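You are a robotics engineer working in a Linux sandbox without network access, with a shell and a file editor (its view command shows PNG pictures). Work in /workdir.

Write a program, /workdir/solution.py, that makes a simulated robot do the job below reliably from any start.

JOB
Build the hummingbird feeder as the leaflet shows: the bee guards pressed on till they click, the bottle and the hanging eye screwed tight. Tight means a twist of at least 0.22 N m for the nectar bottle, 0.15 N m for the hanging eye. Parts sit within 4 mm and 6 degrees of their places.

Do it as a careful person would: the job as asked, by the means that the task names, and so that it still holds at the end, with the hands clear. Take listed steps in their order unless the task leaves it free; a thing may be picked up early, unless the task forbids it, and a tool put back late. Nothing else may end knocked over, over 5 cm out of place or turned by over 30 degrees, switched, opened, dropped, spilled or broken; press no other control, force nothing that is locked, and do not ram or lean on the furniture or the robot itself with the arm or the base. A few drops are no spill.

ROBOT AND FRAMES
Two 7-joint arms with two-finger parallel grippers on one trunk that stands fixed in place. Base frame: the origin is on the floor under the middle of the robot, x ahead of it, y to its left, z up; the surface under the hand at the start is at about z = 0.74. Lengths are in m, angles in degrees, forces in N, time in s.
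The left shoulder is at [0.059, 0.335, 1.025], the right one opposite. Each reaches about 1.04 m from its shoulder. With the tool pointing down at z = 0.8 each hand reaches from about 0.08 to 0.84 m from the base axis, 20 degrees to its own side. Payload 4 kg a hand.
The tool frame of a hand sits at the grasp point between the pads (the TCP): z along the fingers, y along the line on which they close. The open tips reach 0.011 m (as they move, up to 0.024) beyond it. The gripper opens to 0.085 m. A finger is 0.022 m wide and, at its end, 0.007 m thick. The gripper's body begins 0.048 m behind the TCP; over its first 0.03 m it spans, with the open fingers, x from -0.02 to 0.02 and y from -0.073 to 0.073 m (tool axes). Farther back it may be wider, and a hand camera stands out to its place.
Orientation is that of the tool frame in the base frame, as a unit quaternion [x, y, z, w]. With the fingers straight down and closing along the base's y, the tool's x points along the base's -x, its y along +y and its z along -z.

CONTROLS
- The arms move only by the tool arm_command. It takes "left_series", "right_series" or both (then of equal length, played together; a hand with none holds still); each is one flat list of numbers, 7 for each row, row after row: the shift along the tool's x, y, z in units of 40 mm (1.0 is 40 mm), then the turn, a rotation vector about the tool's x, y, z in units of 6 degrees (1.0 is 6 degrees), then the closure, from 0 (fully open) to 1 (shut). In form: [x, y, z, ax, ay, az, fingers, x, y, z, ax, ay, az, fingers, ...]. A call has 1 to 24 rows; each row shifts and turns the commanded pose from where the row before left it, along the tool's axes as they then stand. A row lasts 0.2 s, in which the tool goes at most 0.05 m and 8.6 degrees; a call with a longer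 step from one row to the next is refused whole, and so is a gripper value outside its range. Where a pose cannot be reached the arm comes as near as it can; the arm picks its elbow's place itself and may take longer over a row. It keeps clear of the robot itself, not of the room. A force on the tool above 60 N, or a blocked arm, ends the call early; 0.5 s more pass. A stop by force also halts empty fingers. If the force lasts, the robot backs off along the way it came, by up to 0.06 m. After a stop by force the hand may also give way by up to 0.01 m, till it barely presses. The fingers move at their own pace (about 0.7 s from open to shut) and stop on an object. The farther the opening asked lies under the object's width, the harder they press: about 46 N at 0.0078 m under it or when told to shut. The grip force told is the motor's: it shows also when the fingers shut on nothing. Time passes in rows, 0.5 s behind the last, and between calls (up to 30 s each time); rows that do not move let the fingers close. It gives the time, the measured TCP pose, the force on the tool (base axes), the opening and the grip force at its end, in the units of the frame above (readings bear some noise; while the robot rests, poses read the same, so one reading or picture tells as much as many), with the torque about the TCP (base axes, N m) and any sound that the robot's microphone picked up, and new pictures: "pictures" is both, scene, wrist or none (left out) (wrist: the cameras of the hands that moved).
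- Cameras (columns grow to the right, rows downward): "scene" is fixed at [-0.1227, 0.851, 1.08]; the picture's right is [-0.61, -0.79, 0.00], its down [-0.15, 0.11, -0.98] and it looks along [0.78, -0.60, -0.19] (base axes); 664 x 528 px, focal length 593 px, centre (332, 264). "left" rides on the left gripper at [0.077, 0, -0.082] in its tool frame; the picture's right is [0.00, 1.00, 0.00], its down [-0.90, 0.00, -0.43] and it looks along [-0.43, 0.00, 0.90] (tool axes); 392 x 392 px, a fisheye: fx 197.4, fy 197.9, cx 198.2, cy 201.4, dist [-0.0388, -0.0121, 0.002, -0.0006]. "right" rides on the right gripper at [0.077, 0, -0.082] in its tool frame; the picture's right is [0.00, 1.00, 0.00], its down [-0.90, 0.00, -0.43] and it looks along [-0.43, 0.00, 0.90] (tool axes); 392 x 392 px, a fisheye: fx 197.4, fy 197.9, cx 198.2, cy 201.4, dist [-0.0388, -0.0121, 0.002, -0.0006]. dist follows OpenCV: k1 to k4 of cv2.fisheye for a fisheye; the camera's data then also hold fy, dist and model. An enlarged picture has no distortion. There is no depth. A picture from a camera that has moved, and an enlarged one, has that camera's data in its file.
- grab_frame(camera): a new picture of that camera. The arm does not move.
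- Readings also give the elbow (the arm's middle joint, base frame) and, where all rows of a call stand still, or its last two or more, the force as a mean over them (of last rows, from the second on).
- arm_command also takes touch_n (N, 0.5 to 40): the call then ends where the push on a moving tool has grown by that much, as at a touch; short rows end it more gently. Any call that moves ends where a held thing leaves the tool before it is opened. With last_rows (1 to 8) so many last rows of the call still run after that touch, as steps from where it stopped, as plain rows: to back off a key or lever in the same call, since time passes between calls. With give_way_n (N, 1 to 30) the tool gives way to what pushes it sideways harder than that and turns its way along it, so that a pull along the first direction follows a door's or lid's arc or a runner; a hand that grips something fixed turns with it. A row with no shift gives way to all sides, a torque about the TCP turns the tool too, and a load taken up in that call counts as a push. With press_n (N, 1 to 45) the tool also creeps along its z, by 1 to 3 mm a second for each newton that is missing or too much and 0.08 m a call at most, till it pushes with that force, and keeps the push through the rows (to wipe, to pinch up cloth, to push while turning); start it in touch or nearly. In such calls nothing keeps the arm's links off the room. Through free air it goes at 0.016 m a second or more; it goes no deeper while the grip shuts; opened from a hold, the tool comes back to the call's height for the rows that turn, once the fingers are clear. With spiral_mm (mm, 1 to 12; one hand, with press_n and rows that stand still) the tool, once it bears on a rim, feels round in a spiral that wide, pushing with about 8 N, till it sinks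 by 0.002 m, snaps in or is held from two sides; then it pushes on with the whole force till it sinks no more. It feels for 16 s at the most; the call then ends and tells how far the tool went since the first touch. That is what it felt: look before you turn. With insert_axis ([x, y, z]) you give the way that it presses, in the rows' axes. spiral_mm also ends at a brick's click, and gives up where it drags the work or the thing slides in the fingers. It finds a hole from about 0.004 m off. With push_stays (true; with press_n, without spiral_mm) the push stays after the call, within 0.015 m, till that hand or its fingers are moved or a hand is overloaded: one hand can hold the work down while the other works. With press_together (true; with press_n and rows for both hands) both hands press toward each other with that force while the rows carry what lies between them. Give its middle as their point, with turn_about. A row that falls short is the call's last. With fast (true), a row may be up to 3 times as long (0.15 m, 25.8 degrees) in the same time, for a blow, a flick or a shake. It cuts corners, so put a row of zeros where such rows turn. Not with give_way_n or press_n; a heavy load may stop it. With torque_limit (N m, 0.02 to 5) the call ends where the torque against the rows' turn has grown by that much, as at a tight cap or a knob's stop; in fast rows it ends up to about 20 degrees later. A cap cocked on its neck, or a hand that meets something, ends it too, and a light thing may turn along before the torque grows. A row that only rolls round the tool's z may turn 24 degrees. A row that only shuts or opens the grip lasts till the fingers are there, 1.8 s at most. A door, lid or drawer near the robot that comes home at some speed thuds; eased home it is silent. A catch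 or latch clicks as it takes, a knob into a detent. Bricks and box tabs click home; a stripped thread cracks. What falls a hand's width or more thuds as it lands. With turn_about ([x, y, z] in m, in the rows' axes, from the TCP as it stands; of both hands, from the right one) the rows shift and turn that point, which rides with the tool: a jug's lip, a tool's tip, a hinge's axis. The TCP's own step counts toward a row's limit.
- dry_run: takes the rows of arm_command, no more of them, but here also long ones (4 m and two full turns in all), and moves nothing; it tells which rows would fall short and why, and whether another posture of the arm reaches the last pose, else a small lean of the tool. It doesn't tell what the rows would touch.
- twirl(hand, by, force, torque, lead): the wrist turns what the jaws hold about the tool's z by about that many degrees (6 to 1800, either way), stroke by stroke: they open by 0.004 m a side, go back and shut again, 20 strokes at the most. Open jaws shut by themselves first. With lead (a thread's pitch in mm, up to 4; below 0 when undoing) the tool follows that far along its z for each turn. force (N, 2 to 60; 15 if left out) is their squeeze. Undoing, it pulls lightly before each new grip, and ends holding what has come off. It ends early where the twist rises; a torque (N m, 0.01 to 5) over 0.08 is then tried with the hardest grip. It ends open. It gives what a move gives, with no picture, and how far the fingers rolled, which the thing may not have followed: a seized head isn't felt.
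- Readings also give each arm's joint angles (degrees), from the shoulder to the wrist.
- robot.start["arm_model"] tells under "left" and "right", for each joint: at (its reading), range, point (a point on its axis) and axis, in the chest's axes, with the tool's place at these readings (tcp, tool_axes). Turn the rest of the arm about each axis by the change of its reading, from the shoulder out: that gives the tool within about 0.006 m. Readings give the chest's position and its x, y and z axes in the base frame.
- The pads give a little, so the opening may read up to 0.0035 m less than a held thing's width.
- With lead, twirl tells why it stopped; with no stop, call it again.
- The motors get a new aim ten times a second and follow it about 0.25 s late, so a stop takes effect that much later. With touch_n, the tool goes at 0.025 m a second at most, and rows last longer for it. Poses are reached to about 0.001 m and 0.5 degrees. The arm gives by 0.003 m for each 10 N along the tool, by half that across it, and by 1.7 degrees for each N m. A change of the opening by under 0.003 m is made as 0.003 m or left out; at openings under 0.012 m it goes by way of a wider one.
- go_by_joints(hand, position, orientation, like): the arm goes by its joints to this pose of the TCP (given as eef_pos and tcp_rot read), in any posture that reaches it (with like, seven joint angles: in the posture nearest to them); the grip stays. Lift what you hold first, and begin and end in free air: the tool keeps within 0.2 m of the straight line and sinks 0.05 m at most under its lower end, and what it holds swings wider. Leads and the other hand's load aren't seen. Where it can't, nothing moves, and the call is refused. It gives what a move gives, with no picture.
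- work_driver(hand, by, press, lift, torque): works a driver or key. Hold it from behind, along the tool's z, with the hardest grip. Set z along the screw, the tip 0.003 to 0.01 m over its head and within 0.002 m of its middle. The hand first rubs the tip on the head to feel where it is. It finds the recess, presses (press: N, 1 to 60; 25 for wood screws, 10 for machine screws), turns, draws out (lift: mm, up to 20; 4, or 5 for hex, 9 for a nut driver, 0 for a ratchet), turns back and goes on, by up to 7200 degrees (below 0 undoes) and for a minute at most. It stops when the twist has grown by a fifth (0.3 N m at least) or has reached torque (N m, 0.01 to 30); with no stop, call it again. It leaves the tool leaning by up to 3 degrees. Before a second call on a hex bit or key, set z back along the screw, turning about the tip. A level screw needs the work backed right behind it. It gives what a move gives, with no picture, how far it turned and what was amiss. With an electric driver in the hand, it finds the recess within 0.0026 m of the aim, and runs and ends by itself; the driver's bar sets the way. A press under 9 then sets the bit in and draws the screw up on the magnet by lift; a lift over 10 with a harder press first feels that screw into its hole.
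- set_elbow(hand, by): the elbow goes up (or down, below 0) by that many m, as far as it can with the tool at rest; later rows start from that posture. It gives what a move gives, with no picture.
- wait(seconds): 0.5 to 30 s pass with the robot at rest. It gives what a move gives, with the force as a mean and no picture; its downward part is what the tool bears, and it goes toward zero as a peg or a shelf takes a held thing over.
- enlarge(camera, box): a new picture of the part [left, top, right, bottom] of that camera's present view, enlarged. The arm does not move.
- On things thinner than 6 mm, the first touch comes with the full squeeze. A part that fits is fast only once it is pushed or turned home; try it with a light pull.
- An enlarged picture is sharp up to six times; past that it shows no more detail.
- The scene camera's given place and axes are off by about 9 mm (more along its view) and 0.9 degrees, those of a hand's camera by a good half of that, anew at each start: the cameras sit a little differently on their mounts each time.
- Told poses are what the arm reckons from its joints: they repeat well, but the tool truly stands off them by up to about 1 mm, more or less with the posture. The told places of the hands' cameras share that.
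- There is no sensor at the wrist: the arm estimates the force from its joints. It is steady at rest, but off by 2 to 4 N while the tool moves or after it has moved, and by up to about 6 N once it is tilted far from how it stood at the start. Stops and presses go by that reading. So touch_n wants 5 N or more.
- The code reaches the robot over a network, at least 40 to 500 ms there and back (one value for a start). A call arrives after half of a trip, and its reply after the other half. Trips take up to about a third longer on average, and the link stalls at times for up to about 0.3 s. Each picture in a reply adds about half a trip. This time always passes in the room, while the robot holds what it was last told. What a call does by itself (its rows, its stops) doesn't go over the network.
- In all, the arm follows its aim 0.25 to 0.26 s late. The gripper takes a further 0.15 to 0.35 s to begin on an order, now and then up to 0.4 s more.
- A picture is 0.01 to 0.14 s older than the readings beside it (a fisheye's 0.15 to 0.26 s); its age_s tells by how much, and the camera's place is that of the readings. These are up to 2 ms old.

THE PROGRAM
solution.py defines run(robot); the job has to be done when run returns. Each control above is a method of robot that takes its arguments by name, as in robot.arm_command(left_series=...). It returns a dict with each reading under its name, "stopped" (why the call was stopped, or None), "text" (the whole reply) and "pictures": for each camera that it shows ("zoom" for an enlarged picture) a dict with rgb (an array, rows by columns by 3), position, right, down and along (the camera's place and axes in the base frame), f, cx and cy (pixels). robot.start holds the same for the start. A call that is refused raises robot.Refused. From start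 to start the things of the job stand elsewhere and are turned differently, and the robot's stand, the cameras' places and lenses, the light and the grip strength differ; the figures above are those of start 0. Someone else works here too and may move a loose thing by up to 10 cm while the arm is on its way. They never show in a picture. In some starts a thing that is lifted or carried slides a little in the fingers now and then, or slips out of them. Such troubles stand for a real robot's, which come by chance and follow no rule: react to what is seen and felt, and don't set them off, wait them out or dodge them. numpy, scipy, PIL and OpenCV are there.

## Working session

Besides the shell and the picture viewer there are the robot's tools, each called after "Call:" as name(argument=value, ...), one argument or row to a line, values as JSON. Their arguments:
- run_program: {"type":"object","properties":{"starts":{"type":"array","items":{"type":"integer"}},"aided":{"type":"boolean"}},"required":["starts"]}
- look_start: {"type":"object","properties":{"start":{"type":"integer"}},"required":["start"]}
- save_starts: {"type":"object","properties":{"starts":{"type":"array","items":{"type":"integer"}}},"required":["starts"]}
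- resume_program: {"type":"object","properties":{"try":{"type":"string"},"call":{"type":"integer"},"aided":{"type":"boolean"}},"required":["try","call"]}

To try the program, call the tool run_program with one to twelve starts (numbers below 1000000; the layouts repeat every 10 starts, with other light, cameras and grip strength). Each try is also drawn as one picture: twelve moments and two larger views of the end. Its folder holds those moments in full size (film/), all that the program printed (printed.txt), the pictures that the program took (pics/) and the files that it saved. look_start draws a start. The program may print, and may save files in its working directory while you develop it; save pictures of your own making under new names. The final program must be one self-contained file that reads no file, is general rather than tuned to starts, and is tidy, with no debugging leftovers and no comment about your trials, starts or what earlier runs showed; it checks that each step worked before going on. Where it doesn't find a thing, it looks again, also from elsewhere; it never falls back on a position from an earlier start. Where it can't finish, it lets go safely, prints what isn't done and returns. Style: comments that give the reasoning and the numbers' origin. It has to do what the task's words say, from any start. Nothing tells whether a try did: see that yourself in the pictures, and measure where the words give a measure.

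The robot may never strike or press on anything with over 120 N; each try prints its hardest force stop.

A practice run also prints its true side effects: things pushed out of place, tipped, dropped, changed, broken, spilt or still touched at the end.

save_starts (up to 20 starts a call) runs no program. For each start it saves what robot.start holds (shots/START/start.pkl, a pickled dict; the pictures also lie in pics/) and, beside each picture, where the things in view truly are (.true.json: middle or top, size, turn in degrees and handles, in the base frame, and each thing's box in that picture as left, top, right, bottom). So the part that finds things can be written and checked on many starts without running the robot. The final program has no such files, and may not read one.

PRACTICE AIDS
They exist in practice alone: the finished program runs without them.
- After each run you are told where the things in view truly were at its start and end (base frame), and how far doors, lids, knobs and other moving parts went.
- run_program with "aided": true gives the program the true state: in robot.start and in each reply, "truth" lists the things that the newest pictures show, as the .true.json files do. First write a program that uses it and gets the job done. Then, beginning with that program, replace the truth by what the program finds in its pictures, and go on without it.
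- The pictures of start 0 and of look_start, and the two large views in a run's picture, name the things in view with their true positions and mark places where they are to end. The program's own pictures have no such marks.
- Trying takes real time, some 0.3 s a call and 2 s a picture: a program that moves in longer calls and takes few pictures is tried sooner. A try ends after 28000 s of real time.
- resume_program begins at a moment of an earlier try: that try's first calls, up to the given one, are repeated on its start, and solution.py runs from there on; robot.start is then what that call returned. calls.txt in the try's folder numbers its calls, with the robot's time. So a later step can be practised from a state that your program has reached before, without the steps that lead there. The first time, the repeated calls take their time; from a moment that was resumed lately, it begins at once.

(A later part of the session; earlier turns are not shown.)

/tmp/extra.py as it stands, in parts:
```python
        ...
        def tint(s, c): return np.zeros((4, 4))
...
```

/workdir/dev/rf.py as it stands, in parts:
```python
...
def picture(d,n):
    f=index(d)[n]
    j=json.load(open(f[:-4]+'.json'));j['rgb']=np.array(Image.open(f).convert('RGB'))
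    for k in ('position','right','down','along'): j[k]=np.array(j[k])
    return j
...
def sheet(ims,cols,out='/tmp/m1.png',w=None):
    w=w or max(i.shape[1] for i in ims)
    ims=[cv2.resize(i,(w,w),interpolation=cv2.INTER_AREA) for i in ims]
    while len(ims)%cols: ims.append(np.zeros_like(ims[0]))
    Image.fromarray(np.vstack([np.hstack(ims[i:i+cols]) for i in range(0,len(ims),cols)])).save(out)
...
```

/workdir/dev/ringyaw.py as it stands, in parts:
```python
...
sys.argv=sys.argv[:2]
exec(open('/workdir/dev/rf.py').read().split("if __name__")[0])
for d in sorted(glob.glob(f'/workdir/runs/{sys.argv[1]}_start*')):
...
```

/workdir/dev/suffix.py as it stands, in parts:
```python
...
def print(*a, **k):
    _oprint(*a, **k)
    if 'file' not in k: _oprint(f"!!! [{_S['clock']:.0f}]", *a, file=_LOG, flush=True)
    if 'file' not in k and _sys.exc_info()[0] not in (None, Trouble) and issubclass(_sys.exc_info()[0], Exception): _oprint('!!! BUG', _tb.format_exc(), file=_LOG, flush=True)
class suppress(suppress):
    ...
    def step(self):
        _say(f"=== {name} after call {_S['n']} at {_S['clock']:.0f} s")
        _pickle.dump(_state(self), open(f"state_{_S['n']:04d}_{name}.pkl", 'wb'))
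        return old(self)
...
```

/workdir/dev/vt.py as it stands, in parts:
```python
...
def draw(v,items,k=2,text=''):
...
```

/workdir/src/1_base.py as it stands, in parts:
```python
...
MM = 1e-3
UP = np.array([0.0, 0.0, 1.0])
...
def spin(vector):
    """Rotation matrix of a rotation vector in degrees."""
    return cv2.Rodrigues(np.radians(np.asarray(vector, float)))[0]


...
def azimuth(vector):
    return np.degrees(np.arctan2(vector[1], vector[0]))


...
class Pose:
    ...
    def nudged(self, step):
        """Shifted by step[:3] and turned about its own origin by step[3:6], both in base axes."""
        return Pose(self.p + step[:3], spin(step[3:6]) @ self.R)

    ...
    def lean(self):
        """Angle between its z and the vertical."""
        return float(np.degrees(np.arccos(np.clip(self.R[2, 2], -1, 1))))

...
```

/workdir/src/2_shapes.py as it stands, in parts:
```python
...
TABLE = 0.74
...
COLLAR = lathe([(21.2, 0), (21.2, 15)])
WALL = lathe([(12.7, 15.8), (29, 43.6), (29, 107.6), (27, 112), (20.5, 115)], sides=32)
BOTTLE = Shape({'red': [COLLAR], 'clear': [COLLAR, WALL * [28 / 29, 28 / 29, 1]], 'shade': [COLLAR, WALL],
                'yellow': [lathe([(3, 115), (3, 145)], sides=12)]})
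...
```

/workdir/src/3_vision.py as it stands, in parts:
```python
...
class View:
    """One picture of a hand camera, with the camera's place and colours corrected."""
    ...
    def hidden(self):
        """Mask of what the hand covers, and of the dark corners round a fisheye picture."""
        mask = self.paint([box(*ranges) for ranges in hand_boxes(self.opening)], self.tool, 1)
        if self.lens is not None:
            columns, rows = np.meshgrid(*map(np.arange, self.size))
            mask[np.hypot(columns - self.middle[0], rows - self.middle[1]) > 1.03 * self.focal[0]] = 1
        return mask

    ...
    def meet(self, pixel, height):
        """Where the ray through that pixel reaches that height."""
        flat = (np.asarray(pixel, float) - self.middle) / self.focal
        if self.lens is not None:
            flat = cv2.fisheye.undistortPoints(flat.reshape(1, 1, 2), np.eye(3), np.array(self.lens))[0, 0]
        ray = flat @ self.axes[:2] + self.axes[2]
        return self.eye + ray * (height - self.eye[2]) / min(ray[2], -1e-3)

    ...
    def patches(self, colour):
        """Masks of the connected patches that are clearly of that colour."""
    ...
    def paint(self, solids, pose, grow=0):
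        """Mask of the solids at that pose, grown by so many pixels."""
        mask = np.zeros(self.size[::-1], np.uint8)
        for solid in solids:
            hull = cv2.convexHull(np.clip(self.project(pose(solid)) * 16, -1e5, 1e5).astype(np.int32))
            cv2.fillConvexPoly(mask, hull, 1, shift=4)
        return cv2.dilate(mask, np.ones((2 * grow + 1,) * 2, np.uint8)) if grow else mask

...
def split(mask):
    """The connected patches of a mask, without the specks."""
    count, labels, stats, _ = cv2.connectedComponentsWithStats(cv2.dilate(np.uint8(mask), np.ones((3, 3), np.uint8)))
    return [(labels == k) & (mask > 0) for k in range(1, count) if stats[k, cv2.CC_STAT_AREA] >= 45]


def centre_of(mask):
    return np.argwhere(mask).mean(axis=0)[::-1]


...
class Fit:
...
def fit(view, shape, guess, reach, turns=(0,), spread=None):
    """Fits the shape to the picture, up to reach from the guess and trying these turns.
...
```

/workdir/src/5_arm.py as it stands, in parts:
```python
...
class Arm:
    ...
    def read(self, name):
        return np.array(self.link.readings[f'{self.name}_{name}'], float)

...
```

```bash
cd /workdir; sed -n '/^class Arm/,/def glide/p' src/5_arm.py | head -130; grep -n "def look" -A14 src/5_arm.py; grep -n "def viewpoint" -A10 src/5_arm.py; cat dev/chaos.py; sed -n '/def draw/,$p' dev/rf.py
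```

```text
class Arm:
    """One arm with its hand and camera."""
    UPPER_ARM, FOREARM, HAND = 0.4208, 0.3144, 0.3095   # between the joints of robot.start['arm_model']
    FULL_OPENING = 0.0855

    def __init__(self, link, name):
        self.link, self.name = link, name
        self.side = 1 if name == 'left' else -1
        self.shoulder = np.array([0.059, 0.335 * self.side, 1.025])
        self.goal = self.pose        # rows are steps from the commanded pose, so it is reckoned along
        self.asked = self.FULL_OPENING
        self.load = self.hold = None   # the part in the fingers, and its pose in the tool's frame
        self.grasp = None              # how the fingers are set round a part, until they are clear of it again
        self.mount, self.gains = np.zeros(6), np.ones(3)   # corrections of the camera's place and colours
        self.fisheye = View(link.readings['pictures'][name], self.pose, self.opening, self.mount)

    def read(self, name):
        return np.array(self.link.readings[f'{self.name}_{name}'], float)

    @property
    def pose(self):
        return Pose(self.read('eef_pos'), Rotation.from_quat(self.read('tcp_rot')).as_matrix())

    @property
    def opening(self):
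        return float(self.read('opening'))

    @property
    def wrist(self):
        """The angle of the last joint."""
        return self.read('joint angles')[6]

    @property
    def roll_over(self):
        """The forearm's roll. Past a quarter turn, the last joint is far from where posture() expects it."""
        return self.read('joint angles')[4]

    def holds(self, grip):
        """Whether the fingers press on something as wide as that grip."""
        return self.read('finger_force') > 4 and -grip.give < self.opening / MM - grip.width < 3

    def carries(self, kind):
        return self.load is not None and self.load.kind is kind

    def cloud(self):
        """Points on the hand and on its load, in the tool's frame."""
        points = hand_points(round(max(self.opening, self.asked) / MM))
        return np.vstack([points, self.hold(self.load.kind.shape.corners)]) if self.load else points

    def heading(self, point):
        return azimuth(point - self.shoulder)

    def posture(self, pose):
        """With the elbow up: the wrist's place and its three joint angles, counted as on the left arm."""
        wrist = pose.p - self.HAND * pose.axis
        span = np.linalg.norm(wrist - self.shoulder)
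        bend = np.arccos(min(1, max(-1, (self.FOREARM ** 2 + span ** 2 - self.UPPER_ARM ** 2)
                                    / (2 * self.FOREARM * span))))
        pitch = np.degrees(np.arccos((wrist[2] - self.shoulder[2]) / span) + bend)
        M = spin((0, -pitch, 0)) @ spin(-UP * self.heading(wrist)) @ pose.R * [-1, -1, 1]
        j6 = np.copysign(np.degrees(np.arccos(min(1, max(-1, M[2, 2])))), M[0, 2])
        # In a straight wrist only the sum of joints 5 and 7 counts.
        j5 = np.degrees(np.arctan(M[1, 2] / (M[0, 2] or 1e-9))) * min(1, abs(j6) / 20)
        twist = np.degrees(np.arctan2(M[1, 0] - M[0, 1], M[0, 0] + M[1, 1]))
        return wrist, j5, j6, nearest(twist - j5, 0)

    def strain(self, *poses):
        """0 if all poses are easy, 1 at the edge of what the arm can do, infinite beyond it."""
        ease = 1
        for pose in poses:
            wrist, j5, j6, j7 = self.posture(pose)
            span = np.linalg.norm(wrist - self.shoulder)
            # The arm is straight at 0.735 m, joints 6 and 7 end at 117 and 175, and the trunk has to be cleared.
            ease = min(ease, (0.722 - span) / 0.08, (span - 0.3) / 0.06, (110 - abs(j6)) / 25,
                       (160 - max(abs(j7), abs(j5 + j7))) / 70,
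                       (np.hypot(*wrist[:2]) - 0.29) / 0.06, (self.side * wrist[1] + 0.25) / 0.1)
            if ease < 0:
                return np.inf
        return 1 - ease

    def between(self, start, end):
        """Poses a row apart from start to end, rolling the way that the wrist can go."""
        ends = []
        for pose in (start, end):
            wrist, j5, _, j7 = self.posture(pose)
            lean = swing(-UP, pose.axis)
            roll = nearest(azimuth((spin(-lean) @ pose.R)[:, 0]), self.heading(wrist) - j5 - j7)
            ends.append(np.array([*pose.p, *lean[:2], roll]))
        change = ends[1] - ends[0]
        count = int(max(np.linalg.norm(change[:3]) / 0.042, np.linalg.norm(change[3:]) / 7.5)) + 1
        return [Pose(x[:3], spin((x[3], x[4], 0)) @ aim(x[5])) for x in np.linspace(*ends, count + 1)]

    def rows(self, poses, step=0.048, turn=8.4):
        """The rows, each a shift and a turn, that lead from the commanded pose through these."""
        rows = []
        for start, end in zip([self.goal, *poses], poses):
            move = start.inverse() @ end
            vector = turn_of(move.R)
            count = int(max(np.linalg.norm(move.p) / step, np.linalg.norm(vector) / turn)) + 1
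            rows += [np.append(spin(-vector * k / count) @ move.p, vector) / count for k in range(count)]
        return rows

    def series(self, rows):
        closure = 1 - self.asked / self.FULL_OPENING
        units = [0.04] * 3 + [6] * 3
        return {f'{self.name}_series': [round(float(x), 6) for row in rows for x in (*(row / units), closure)]}

    def reaches(self, poses):
        """Whether the arm, from its present posture, can follow these poses."""
        every = len(poses) // 22 + 1
        rows = self.rows(poses[::-every][::-1], 4, 360)
        return 'fall short' not in self.link.call('dry_run', **self.series(rows))['text']

    def play(self, rows, **options):
        """Plays the rows, and tells whether the touch asked for ended them."""
        for first in range(0, len(rows), 24):
            start, some = self.goal, rows[first:first + 24]
            reply = self.link.call('arm_command', **self.series(some), **options)
            for row in some:
                self.goal = self.goal @ Pose(row[:3], spin(row[3:]))
            if reply['stopped'] and "on the row's line" in reply['stopped']:
                line = self.goal.p - start.p
                self.goal = Pose(start.p + line * (line @ (self.pose.p - start.p)) / (line @ line), self.goal.R)
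                return True
            if reply['stopped'] or 'out of reach' in reply['text']:
                self.goal = self.pose
                raise Trouble(reply['stopped'] or f'the {self.name} hand fell short')
        return False

    def glide(self, *poses, step=0.048):
231:    def look(self, point, radius):
232-        """A view of that ball, enlarged if it lies within 50 degrees of the lens's axis."""
233-        self.fisheye.mount(self.mount)
234-        point = (self.fisheye.tool @ self.pose.inverse())(point)
235-        pixel, half = self.fisheye.project(point), max(radius * self.fisheye.scale(point), 28)
236-        if np.linalg.norm(pixel - self.fisheye.middle) + 1.2 * half > 170:
237-            return self.picture()
238-        return self.picture(np.rint([*(pixel - half), *(pixel + half)]))
239-
240-
218:    def viewpoint(self, point, side, tilt, distance):
219-        """The tool's pose from which the camera looks straight at the point."""
220-        R = aim(side, tilt)
221-        return Pose(point - R @ (np.array([0.077, 0, -0.082]) + distance * np.array([-0.43, 0, 0.9])), R)
222-
223-    def picture(self, box=None):
224-        """A new view from this hand: the whole fisheye picture, or that box of it enlarged."""
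225-        if box is None:
226-            picture = self.link.call('grab_frame', camera=self.name)['pictures'][self.name]
227-        else:
228-            picture = self.link.call('enlarge', camera=self.name, box=[int(x) for x in box])['pictures']['zoom']

# ---- dev only: lets go of a carried part on the way, to exercise the recovery
import zlib as _z
_CH = dict(rng=None, count={})
_PDROP = {'perch ring': 0.55, 'gasket': 0.25, 'flower': 0.08, 'bee guard': 0.1, 'nectar bottle': 0.4, 'ant moat': 0.2, 'hanging eye': 0.45}
_ogo = Hands.go
def _go(self, arm, end):
    if _CH['rng'] is None:
        _CH['rng'] = np.random.default_rng(_z.crc32(self.link.robot.start['pictures']['left']['rgb'].tobytes()))
    rng, part = _CH['rng'], arm.load
    if part and part.seat is None and apart(arm.goal.p, end.p) > 0.06 and 'recover' not in _chain():
        name = part.kind.name
        if _CH['count'].get(name, 0) < (2 if part.kind.count > 1 else 1) and rng.random() < _PDROP[name]:
            way = self.plan.route(arm, end)
            if arm.reaches(way):
                _CH['count'][name] = _CH['count'].get(name, 0) + 1
                rows = arm.rows(way, 0.016 if 'bottle' in name else 0.048); k = int(rng.integers(1, len(rows)))
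                units = [0.04] * 3 + [6] * 3
                shut, wide = 1 - arm.asked / arm.FULL_OPENING, max(0, 1 - (arm.opening + 0.008) / arm.FULL_OPENING)
                rows = rows[:k + 3] + [np.zeros(6)] * 2
                flat = [[round(float(x), 6) for x in (*(row / units), shut if i < k else wide)] for i, row in enumerate(rows)]
                cut = max(0, len(flat) - 24)
                for some in filter(None, (flat[:cut], flat[cut:])):
                    self.link.call('arm_command', **{f'{arm.name}_series': sum(some, [])})
                for row in rows: arm.goal = arm.goal @ Pose(row[:3], spin(row[3:]))
                arm.asked = (1 - wide) * arm.FULL_OPENING
                self.link.call('wait', seconds=1.5)
                before = [t['centre'] for t in _S['truth']]
                self.link.call('grab_frame', camera='scene')
                T = [t for t in _S['truth'] if t['name'].endswith(name)]
                T = sorted(T, key=lambda t: apart(t['centre'], arm.pose.p))[:2]
                raise Trouble(f"CHAOS {k}/{len(arm.rows(way))} hand {apart(arm.pose.p, self.base.pose.p):.3f} from base; " + '; '.join(f"{t['centre']} tilt {t['tilt']} r={apart(t['centre'], self.base.pose.p):.3f}" for t in T))
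    return _ogo(self, arm, end)
_go.__name__ = 'go'
Hands.go = _go
Job.PATIENCE = 7
def draw(v,items,k=1.5,text=''):
    im=cv2.resize(v.picture['rgb'],None,fx=k,fy=k,interpolation=cv2.INTER_CUBIC)
    hid=cv2.resize(v.hidden,im.shape[1::-1],interpolation=cv2.INTER_NEAREST)
    cs,_=cv2.findContours(hid,cv2.RETR_LIST,cv2.CHAIN_APPROX_NONE);cv2.drawContours(im,cs,-1,(255,0,255),1)
    for shape,pose in items:
        for c in outline(v,shape,pose,4.0):
            off,w=find_edges(v,c,2.0)
            for u,o,ww in zip(c.pixels,off,w):
                col=(0,255,255) if abs(o)<1.5 and ww>0.5 else (0,0,255) if ww<0.5 else (255,128,0)
                cv2.circle(im,tuple(int(x) for x in (u+0.5)*k*16-8),14,col,-1,cv2.LINE_AA,4)
    cv2.putText(im,text,(4,18),0,0.5,(255,255,255),1)
    return im
def sheet(ims,cols,out='/tmp/m1.png',w=None):
    w=w or max(i.shape[1] for i in ims)
    ims=[cv2.resize(i,(w,w),interpolation=cv2.INTER_AREA) for i in ims]
    while len(ims)%cols: ims.append(np.zeros_like(ims[0]))
    Image.fromarray(np.vstack([np.hstack(ims[i:i+cols]) for i in range(0,len(ims),cols)])).save(out)
TRUE={'BASE':'feeder base','POSTS':'feeder base','NECK':'feeder base','STUD':'nectar bottle','RING':'perch ring','GASKET':'gasket','FLOWER':'feeder flower','GUARD':'bee guard','CAP':'nectar bottle','BOTTLE':'nectar bottle','MOAT':'ant moat','EYE':'hanging eye','CROWN':'hanging eye'}
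def true_of(r,point=None,name=None):
    T=[t for t in r['truth'] or [] if t['name']==(name or TRUE.get(r['shape']))]
    p=Pose(*r['pose']).p if point is None else point
    return min(T,key=lambda t:apart(np.array(t['centre']),p)) if T else None
if __name__=='__main__':
    # rf.py run cols w start:n[:SHAPE] ...
    ims=[];cache={}
    for a in sys.argv[4:]:
        s,n,*sh=a.split(':')
        if s not in cache: cache[s]=records(sys.argv[1],s)
        R=[r for r in cache[s] if r['n']==int(n) and (not sh or r['shape']==sh[0])]
        if not R:
            ims.append(picture(f'/workdir/runs/{sys.argv[1]}_start{s}',int(n))['rgb']);continue
        r=max(R,key=lambda r:r['support'])
        ims.append(draw(view_of(r),[(globals()[r['shape']],Pose(*r['pose']))],text=f"{a} {r['shape']} {r['support']:.2f}"))
    sheet(ims,int(sys.argv[2]),w=int(sys.argv[3]))
```

```bash
cd /workdir; cat dev/suffix.py | head -120; cat > /tmp/ff.py <<'EOF'
import sys,time
src=open('/workdir/dev/rf.py').read().split("if __name__")[0]
exec(src)
d='/workdir/runs/035_start185'
def V(n):
    j=picture(d,n)
    # tool pose unknown: put it far away, the fingers are black and do no harm
    return View(j,Pose(np.array([0,0,5.0])),0.085,np.zeros(6),1)
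def veil(view):
    mask = np.any([np.zeros(view.hidden.shape, bool), *view.patches('clear')], axis=0)
    return mask
if __name__=='__main__':
    ims=[]
    for n in [337,343,349,506,597,621,674,748,811,850,1019,1121,1200,1241,986,1174]:
        v=V(n); im=v.picture['rgb'].copy(); m=veil(v); im[m]=(im[m]*0.5+np.array([0,0,127])).astype(np.uint8); cv2.putText(im,str(n),(4,18),0,0.6,(255,255,255),1); ims.append(im)
    sheet(ims,4,'/tmp/a.png',330)
EOF
python3 /tmp/ff.py
```

```text
# ======================= development logging (not part of the final program)
import sys as _sys, pickle as _pickle, traceback as _tb, time as _time
_LOG = open('log.txt', 'w')
_REC = open('fits.pkl', 'wb')
_S = dict(n=0, truth=[], clock=0, cpu=_time.process_time())
def _say(*a): print(*a, file=_LOG, flush=True)
def _chain(skip=2):
    names = [f.name for f in _tb.extract_stack()[:-skip]]
    names = names[names.index('build') + 1:] if 'build' in names else names[-3:]
    return '>'.join(n for n in names if n not in ('play', 'call', '_call', '<listcomp>', '_fit', 'picture', '_wrapped'))
def _f(x, k=1, d=1): return ','.join(f'{v * k:.{d}f}' for v in np.ravel(x))
_ocall = Link.call
def _call(self, control, **a):
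    cpu = _time.process_time() - _S['cpu']
    try:
        r = _ocall(self, control, **a)
    except Trouble as e:
        _say('REFUSED', _chain(), e); raise
    _S['n'] += 1
    if r.get('truth'): _S['truth'] = r['truth']
    slow = f' cpu={cpu:.1f}' if cpu > 1 else ''
    if 'clock' in r:
        h = a.get('hand') or ('left' if 'left_series' in a else 'right'); o = 'left' if h == 'right' else 'right'
        _S['clock'] = r['clock']
        extra = [l[:110] for l in r['text'].split('\n') if not l.startswith(('clock', 'left_', 'right_', 'chest')) and 'joints allow' not in l and 'stops so far' not in l and 'as much as was asked' not in l]
        R = Rotation.from_quat(r[h + '_tcp_rot']).as_matrix()
        other = f" | oF={_f(r[o + '_wrist_force'])} oT={_f(r[o + '_torque'], 1, 2)} ow={r[o + '_opening'] * 1e3:.1f}" if r[o + '_finger_force'] > 4 else ''
        _say(f"#{_S['n']} [{r['clock']:.0f}] {_chain()} {h[0]} n={len(a.get(h + '_series', [])) // 7} p={_f(r[h + '_eef_pos'], 1e3)} yaw={azimuth(R[:, 0]):.0f} tilt={np.degrees(np.arctan2(R[2, 0], -R[2, 2])):.1f} F={_f(r[h + '_wrist_force'])} T={_f(r[h + '_torque'], 1, 2)} w={r[h + '_opening'] * 1e3:.1f} gf={r[h + '_finger_force']:.0f} q={_f(r[h + '_joint angles'], 1, 0)}{other}{slow}",
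             'TOUCH' if r['stopped'] and 'as much as' in r['stopped'] else '', extra or '')
    elif control == 'dry_run':
        if 'fall short' in r['text']: _say(f"#{_S['n']} {_chain()} DRY {r['text'][:260]!r}")
    elif slow: _say(f"#{_S['n']} {_chain()} {control}{slow}")
    for p in r.get('pictures', {}).values():
        p['n'] = _S['n']; p['truth'] = r.get('truth')
    _S['cpu'] = _time.process_time()
    return r
Link.call = _call
_NAMES = {id(v): k for k, v in list(globals().items()) if isinstance(v, Shape)}
_TRUE = {'BASE': 'feeder base', 'POSTS': 'feeder base', 'GUARDS': 'feeder base', 'NECK': 'feeder base', 'STUD': 'nectar bottle', 'RING': 'perch ring', 'GASKET': 'gasket', 'FLOWER': 'feeder flower', 'GUARD': 'bee guard', 'CAP': 'nectar bottle', 'BOTTLE': 'nectar bottle', 'MOAT': 'ant moat', 'EYE': 'hanging eye', 'CROWN': 'hanging eye'}
def _near(name, point, truth):
    T = [t for t in truth or [] if t['name'] == name]
    return min(T, key=lambda t: apart(t['centre'], point)) if T else None
_oview = View.__init__
def _vinit(self, picture, tool, opening, mount, gains=1):
    _oview(self, picture, tool, opening, mount, gains); self.gains_ = gains
View.__init__ = _vinit
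_ofit = fit
def _fit(view, shape, guess, reach, *a, **k):
    f = _ofit(view, shape, guess, reach, *a, **k)
    ch = _chain()
    name = _NAMES.get(id(shape), '?')
    _pickle.dump(dict(n=view.picture.get('n'), chain=ch, shape=name, guess=(guess.p, guess.R), pose=(f.pose.p, f.pose.R), reach=reach, args=a, kw=k, support=f.support, seen=f.seen,
                      tool=(view.tool.p, view.tool.R), opening=view.opening, eye=view.eye, axes=view.axes, gains=view.gains_, hidden=np.packbits(view.hidden > 0) if 'recognise' not in ch else None, truth=view.picture.get('truth') if 'recognise' not in ch else None), _REC)
    if 'recognise' not in ch:
        _REC.flush()
        c = f.pose(shape.middle); t = _near(_TRUE.get(name), c, view.picture.get('truth'))
        tr = f" TRUE d={_f(c - t['centre'], 1e3)} z={t['centre'][2]} tilt={t['tilt']} dyaw={nearest(f.pose.yaw - t['yaw'] + 18, 0, 72):.0f}" if t else ''
        _say(f"   fit@{view.picture.get('n')} {ch.split('>')[-1]} {name} s={f.support:.2f} n={f.seen} c={_f(c, 1e3)} lean={f.pose.lean:.0f} yaw={f.pose.yaw:.1f} moved={_f(f.pose.p - guess.p, 1e3)}{' fish' if view.lens is not None else ''}{tr}")
    return f
fit = _fit
def _wrap(cls, name, after):
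    old = getattr(cls, name)
    def _wrapped(self, *a, **k):
        r = old(self, *a, **k); after(self, r, *a); return r
    setattr(cls, name, _wrapped)
def _parts(room): return ' '.join(f"{p.kind.name.split()[-1][:3]}({_f(p.middle[:2], 1e3, 0)}{'' if p.pose.lean < 20 else '/%.0f' % p.pose.lean}{'' if p.floor < TABLE + 0.005 else '^'})" for p in room.loose())
_wrap(Hands, 'calibrate', lambda s, r, arm: _say('   MOUNT', arm.name, _f(arm.mount * [1e3, 1e3, 1e3, 1, 1, 1], 1, 2), 'gains', _f(arm.gains, 1, 2)))
_wrap(Hands, 'survey', lambda s, r: _say('   PARTS', len(s.room.parts), _parts(s.room)))
_wrap(Hands, 'recover', lambda s, r: _say('   PARTS', len(s.room.parts), _parts(s.room)))
_wrap(Planner, 'choose', lambda s, g, *a: g and _say(f"   plan {g.arm.name[0]} {g.part.kind.name} at {_f(g.part.middle, 1e3, 0)} style={g.style[:3]} side={g.tool.yaw:.0f} cost={g.cost:.2f} -> {'seat' if g.seat else 'table'} {_f(g.goal.p, 1e3, 0) if g.goal else ''}"))
_wrap(Hands, 'stray', lambda s, r, kind, place: _say('   STRAY', kind.name, None if r is None else _f(r, 1e3), 'TRUE', r is not None and (lambda t: t and (t['centre'], t['tilt']))(min([t for t in _S['truth'] if t['name'].endswith(kind.name)] or [None], key=lambda t: t and np.linalg.norm(t['centre'] - r)))))
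_wrap(Planner, 'pluck', lambda s, g, part: _say('   PLUCK', g and f'{g.arm.name} side={g.tool.yaw:.0f} tilt={g.tilt} z={g.tool.p[2]:.3f} cost={g.cost:.2f} -> {_f(g.goal.p, 1e3, 0)}'))
_oprint = print
def print(*a, **k):
    _oprint(*a, **k)
    if 'file' not in k: _oprint(f"!!! [{_S['clock']:.0f}]", *a, file=_LOG, flush=True)
    if 'file' not in k and _sys.exc_info()[0] not in (None, Trouble) and issubclass(_sys.exc_info()[0], Exception): _oprint('!!! BUG', _tb.format_exc(), file=_LOG, flush=True)
class suppress(suppress):
    def __exit__(self, kind, value, tb):
        if kind is not None: _oprint('!!! suppressed' if kind is Trouble else '!!! BUG ' + ''.join(_tb.format_exception(kind, value, tb)), value, file=_LOG, flush=True)
        return super().__exit__(kind, value, tb)
def _state(job):
    P = lambda x: None if x is None else (x.p, x.R)
    return dict(doubt=job.plan.doubt, home=job.plan.home, parts=[(p.kind.name, P(p.pose), p.sharpness, P(p.seat), p.wound, p.done) for p in job.room.parts], wood=np.packbits(job.room.wood), paper=np.packbits(job.room.paper),
                arms={a.name: (a.mount, a.asked, P(a.goal), a.gains) for a in (job.left, job.right)})
def _step(name):
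    old = getattr(Job, name)
    def step(self):
        _say(f"=== {name} after call {_S['n']} at {_S['clock']:.0f} s")
        _pickle.dump(_state(self), open(f"state_{_S['n']:04d}_{name}.pkl", 'wb'))
        return old(self)
    step.__name__ = name
    setattr(Job, name, step)
for _n in ('fit_ring', 'fit_gasket', 'fit_flower', 'fit_guard', 'fit_bottle', 'fit_moat', 'fit_eye'): _step(_n)
_orun = run
def run(robot):
    try:
        _orun(robot)
    except Exception:
        _say(_tb.format_exc()); raise
    finally:
        _REC.flush()
```

View /tmp/a.png

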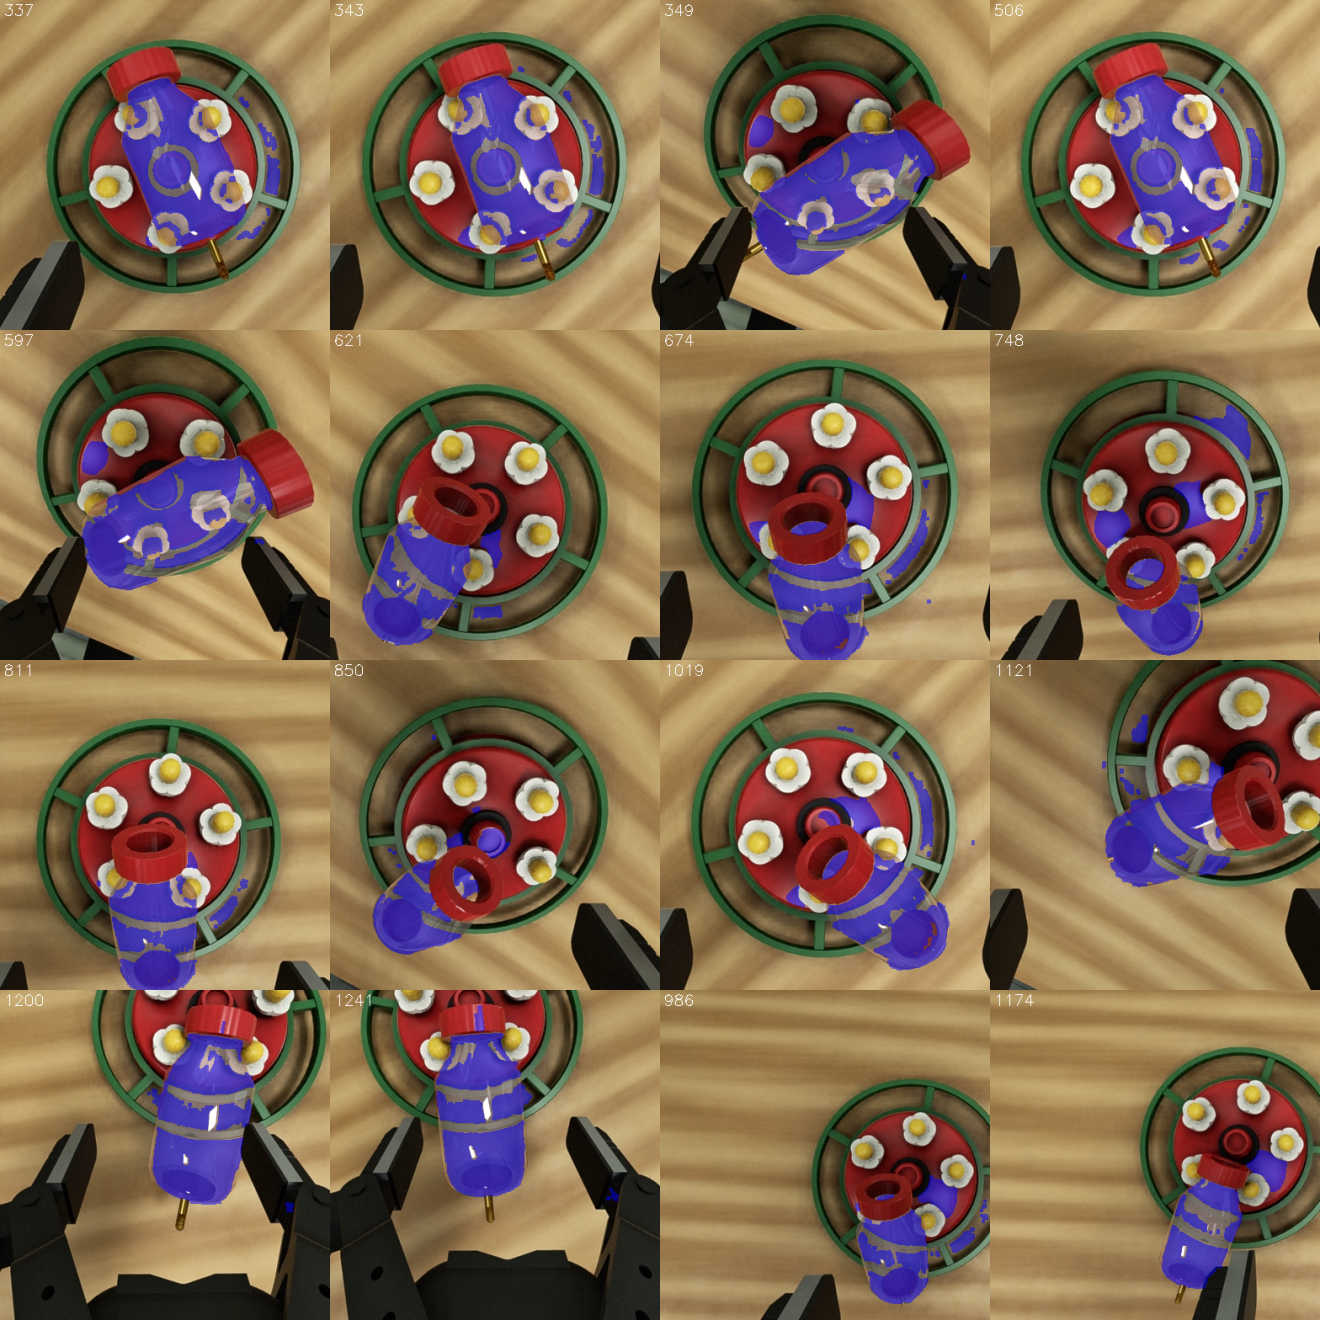

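```bash
cd /workdir; cat > /tmp/ff2.py <<'EOF'
exec(open('/tmp/ff.py').read().split("if __name__")[0])
def fit_fallen(views, point):
    """Fits the bottle near that point at any lean. Its edges are faint over the feeder, so this goes by areas."""
    merits = []
    for view in views:
        scale = view.scale(point)
        clear = view.blend('clear', 0.012 * scale)
        merits.append([np.where(mask, 1, -1) * (view.hidden == 0) / scale ** 2 / len(views)
                       for mask in (clear, view.tint('red') > 0.5)])

    def score(middle):
        pose, total = middle @ Pose(-BOTTLE.middle), 0
        for view, (clear, red) in zip(views, merits):
            wall, collar = (view.paint([solid], pose) > 0 for solid in (WALL, COLLAR))
            total += clear[wall & ~collar].sum() + np.maximum(red[collar], np.where(wall[collar], clear[collar], -1)).sum()
        return total

    starts = [Pose(point, spin(UP * yaw) @ spin((0, lean, 0))) for yaw, lean in product(range(0, 360, 30), (50, 90, 130))]
    ends = []
    for pose in sorted(starts, key=score)[-6:]:
        for size in (16, 8, 4, 2):
            steps = np.vstack([np.zeros(6), np.eye(6), -np.eye(6)]) * size * [MM, MM, MM, 1, 1, 1]
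            while (better := max((pose.nudged(step) if step.any() else pose for step in steps), key=score)) is not pose:
                pose = better
        ends.append(pose)
    print('   ',[(round(score(e)*1e6),round(e.lean),round(azimuth(e.axis))) for e in ends])
    best = max(ends, key=score)
    return Fit(best @ Pose(-BOTTLE.middle), score(best))
def blend(view,colour,size):
    mask=np.uint8(np.any([np.zeros(view.hidden.shape, bool), *view.patches(colour)], axis=0))
    return cv2.morphologyEx(mask,cv2.MORPH_CLOSE,cv2.getStructuringElement(cv2.MORPH_ELLIPSE,(int(size)|1,)*2))>0
View.blend=blend
if __name__=='__main__':
  ims=[]
  for ns in [(337,349,597),(343,349,349),(674,748,850),(811,1019,1121),(621,850,811),(1174,1200,1241)]:
    vs=[V(n) for n in ns]
    m=max(split(vs[0].blend('clear',12)),key=np.sum)
    point=vs[0].meet(centre_of(m),TABLE+0.055)
    t=time.time(); f=fit_fallen(vs,point)
    print(ns,round(time.time()-t,1),'s',(f.pose(BOTTLE.middle)*1e3).round(),'lean',round(f.pose.lean),'az',round(azimuth(f.pose.axis)),'floor',round((f.pose(BOTTLE.corners)[:,2].min()-TABLE)*1e3),'score',round(f.support*1e6),[round(fit(v,BOTTLE,f.pose,0.004).support,2) for v in vs])
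    ims+=[draw(v,[(BOTTLE,f.pose)],text=str(n)) for v,n in zip(vs,ns)]
  sheet(ims,6,'/tmp/a.png',270)
EOF
export OMP_NUM_THREADS=1 OPENBLAS_NUM_THREADS=1; python3 /tmp/ff2.py
```

```text
Traceback (most recent call last):
  File "/tmp/ff2.py", line 1, in <module>
    exec(open('/tmp/ff.py').read().split("if __name__")[0])
    ~~~~^^^^^^^^^^^^^^^^^^^^^^^^^^^^^^^^^^^^^^^^^^^^^^^^^^^
  File "<string>", line 2
    src=open('/workdir/dev/rf.py').read().split("
                                                ^
SyntaxError: unterminated string literal (detected at line 2)
```

View /tmp/a.png

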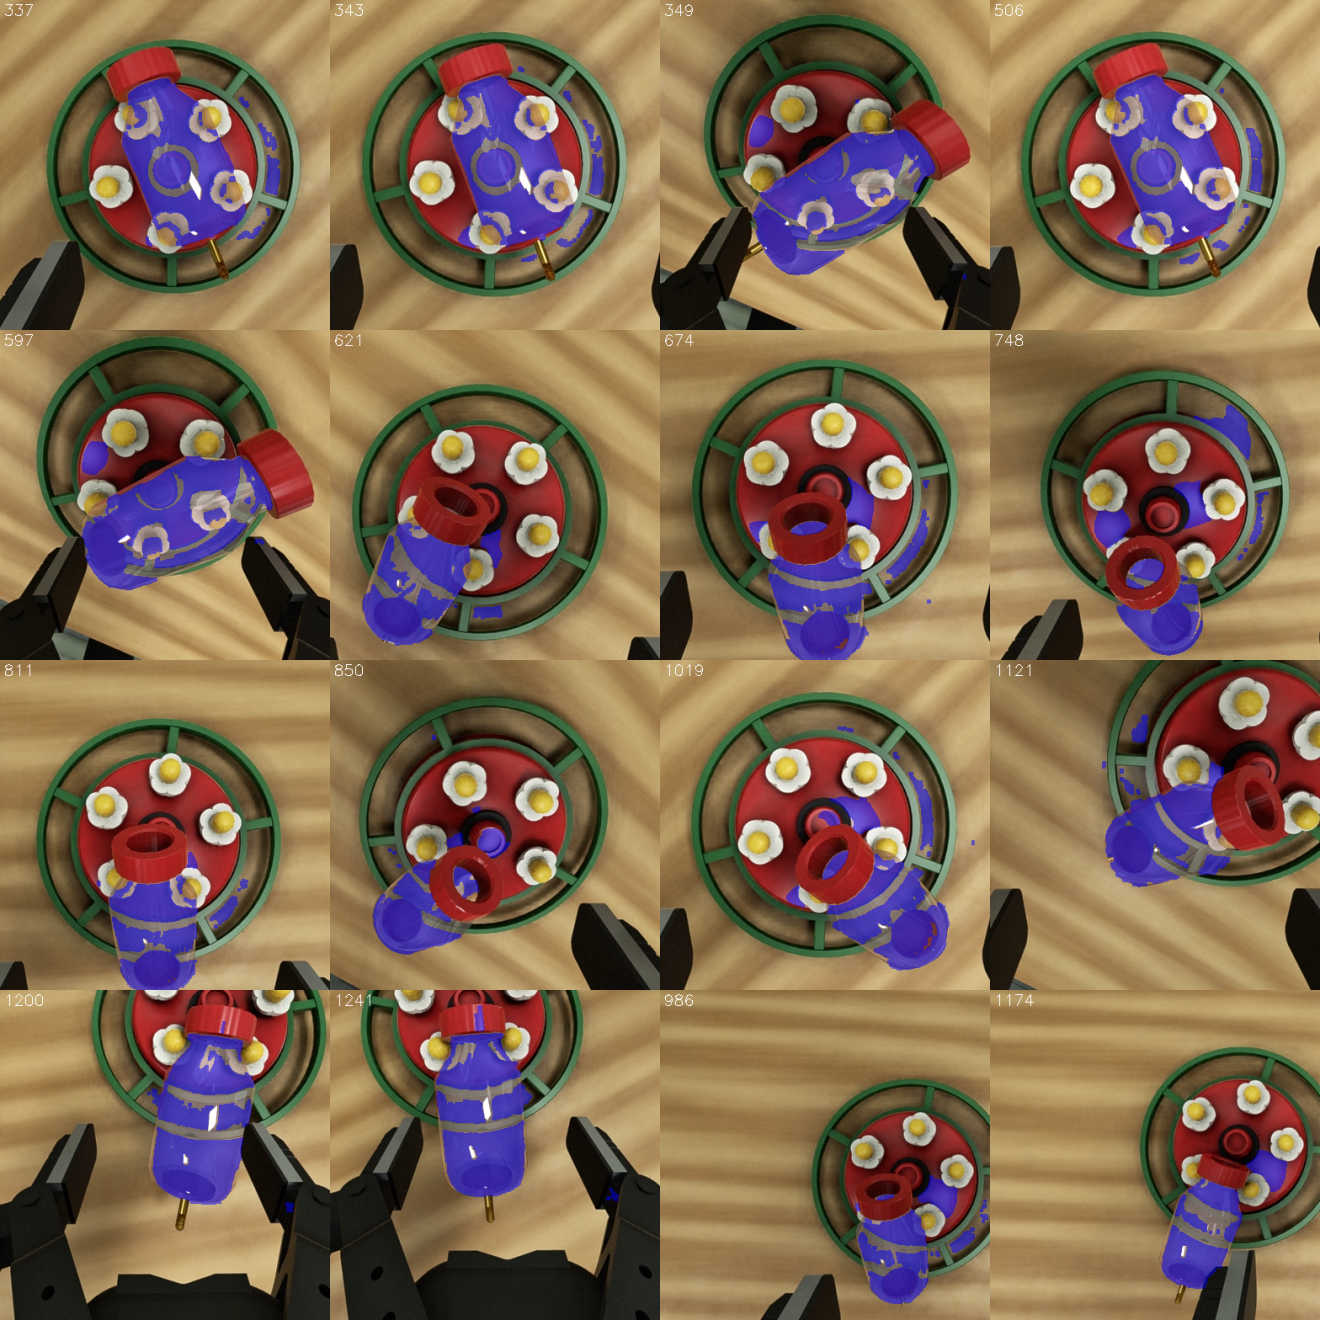

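```bash
cd /workdir; sed -i '1s/.*/exec(open("\/tmp\/ff.py").read().rsplit("if __name__",1)[0])/' /tmp/ff2.py; export OMP_NUM_THREADS=1 OPENBLAS_NUM_THREADS=1; python3 /tmp/ff2.py && cp /tmp/a.png /tmp/b.png
```

```text
    [(4401, 20, -176), (3963, 116, -155), (4265, 58, -8), (4403, 20, -175), (4397, 18, -176), (6271, 87, 158)]
(337, 349, 597) 1.0 s [689. 263. 819.] lean 87 az 158 floor 49 score 6271 [0.3, 0.51, 0.31]
    [(6263, 91, 161), (4384, 16, 169), (4383, 17, 172), (4196, 60, -4), (4165, 48, -166), (6558, 82, 156)]
(343, 349, 349) 1.1 s [691. 265. 821.] lean 82 az 156 floor 49 score 6558 [0.29, 0.46, 0.46]
    [(2516, 20, 172), (4908, 130, -176), (2127, 46, 5), (2514, 18, 172), (4936, 128, -176), (4939, 128, -177)]
(674, 748, 850) 1.0 s [616. 286. 799.] lean 128 az -177 floor 12 score 4939 [0.47, 0.6, 0.47]
    [(1523, 60, 178), (1127, 40, 5), (2335, 129, -175), (2352, 132, -177), (1529, 58, 179), (2352, 132, -177)]
(811, 1019, 1121) 1.1 s [616. 286. 799.] lean 132 az -177 floor 8 score 2352 [0.37, 0.39, 0.06]
    [(3709, 56, -180), (5576, 128, -176), (5582, 128, -177), (5577, 128, -177), (3713, 56, -179), (5577, 128, -177)]
(621, 850, 811) 0.8 s [618. 287. 799.] lean 128 az -177 floor 12 score 5582 [0.4, 0.46, 0.46]
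    [(3366, 40, -29), (5621, 107, 159), (5624, 106, 159), (5619, 106, 160), (5627, 105, 159), (5618, 106, 158)]
(1174, 1200, 1241) 1.1 s [628. 287. 799.] lean 105 az 159 floor 22 score 5627 [0.58, 0.45, 0.42]
```

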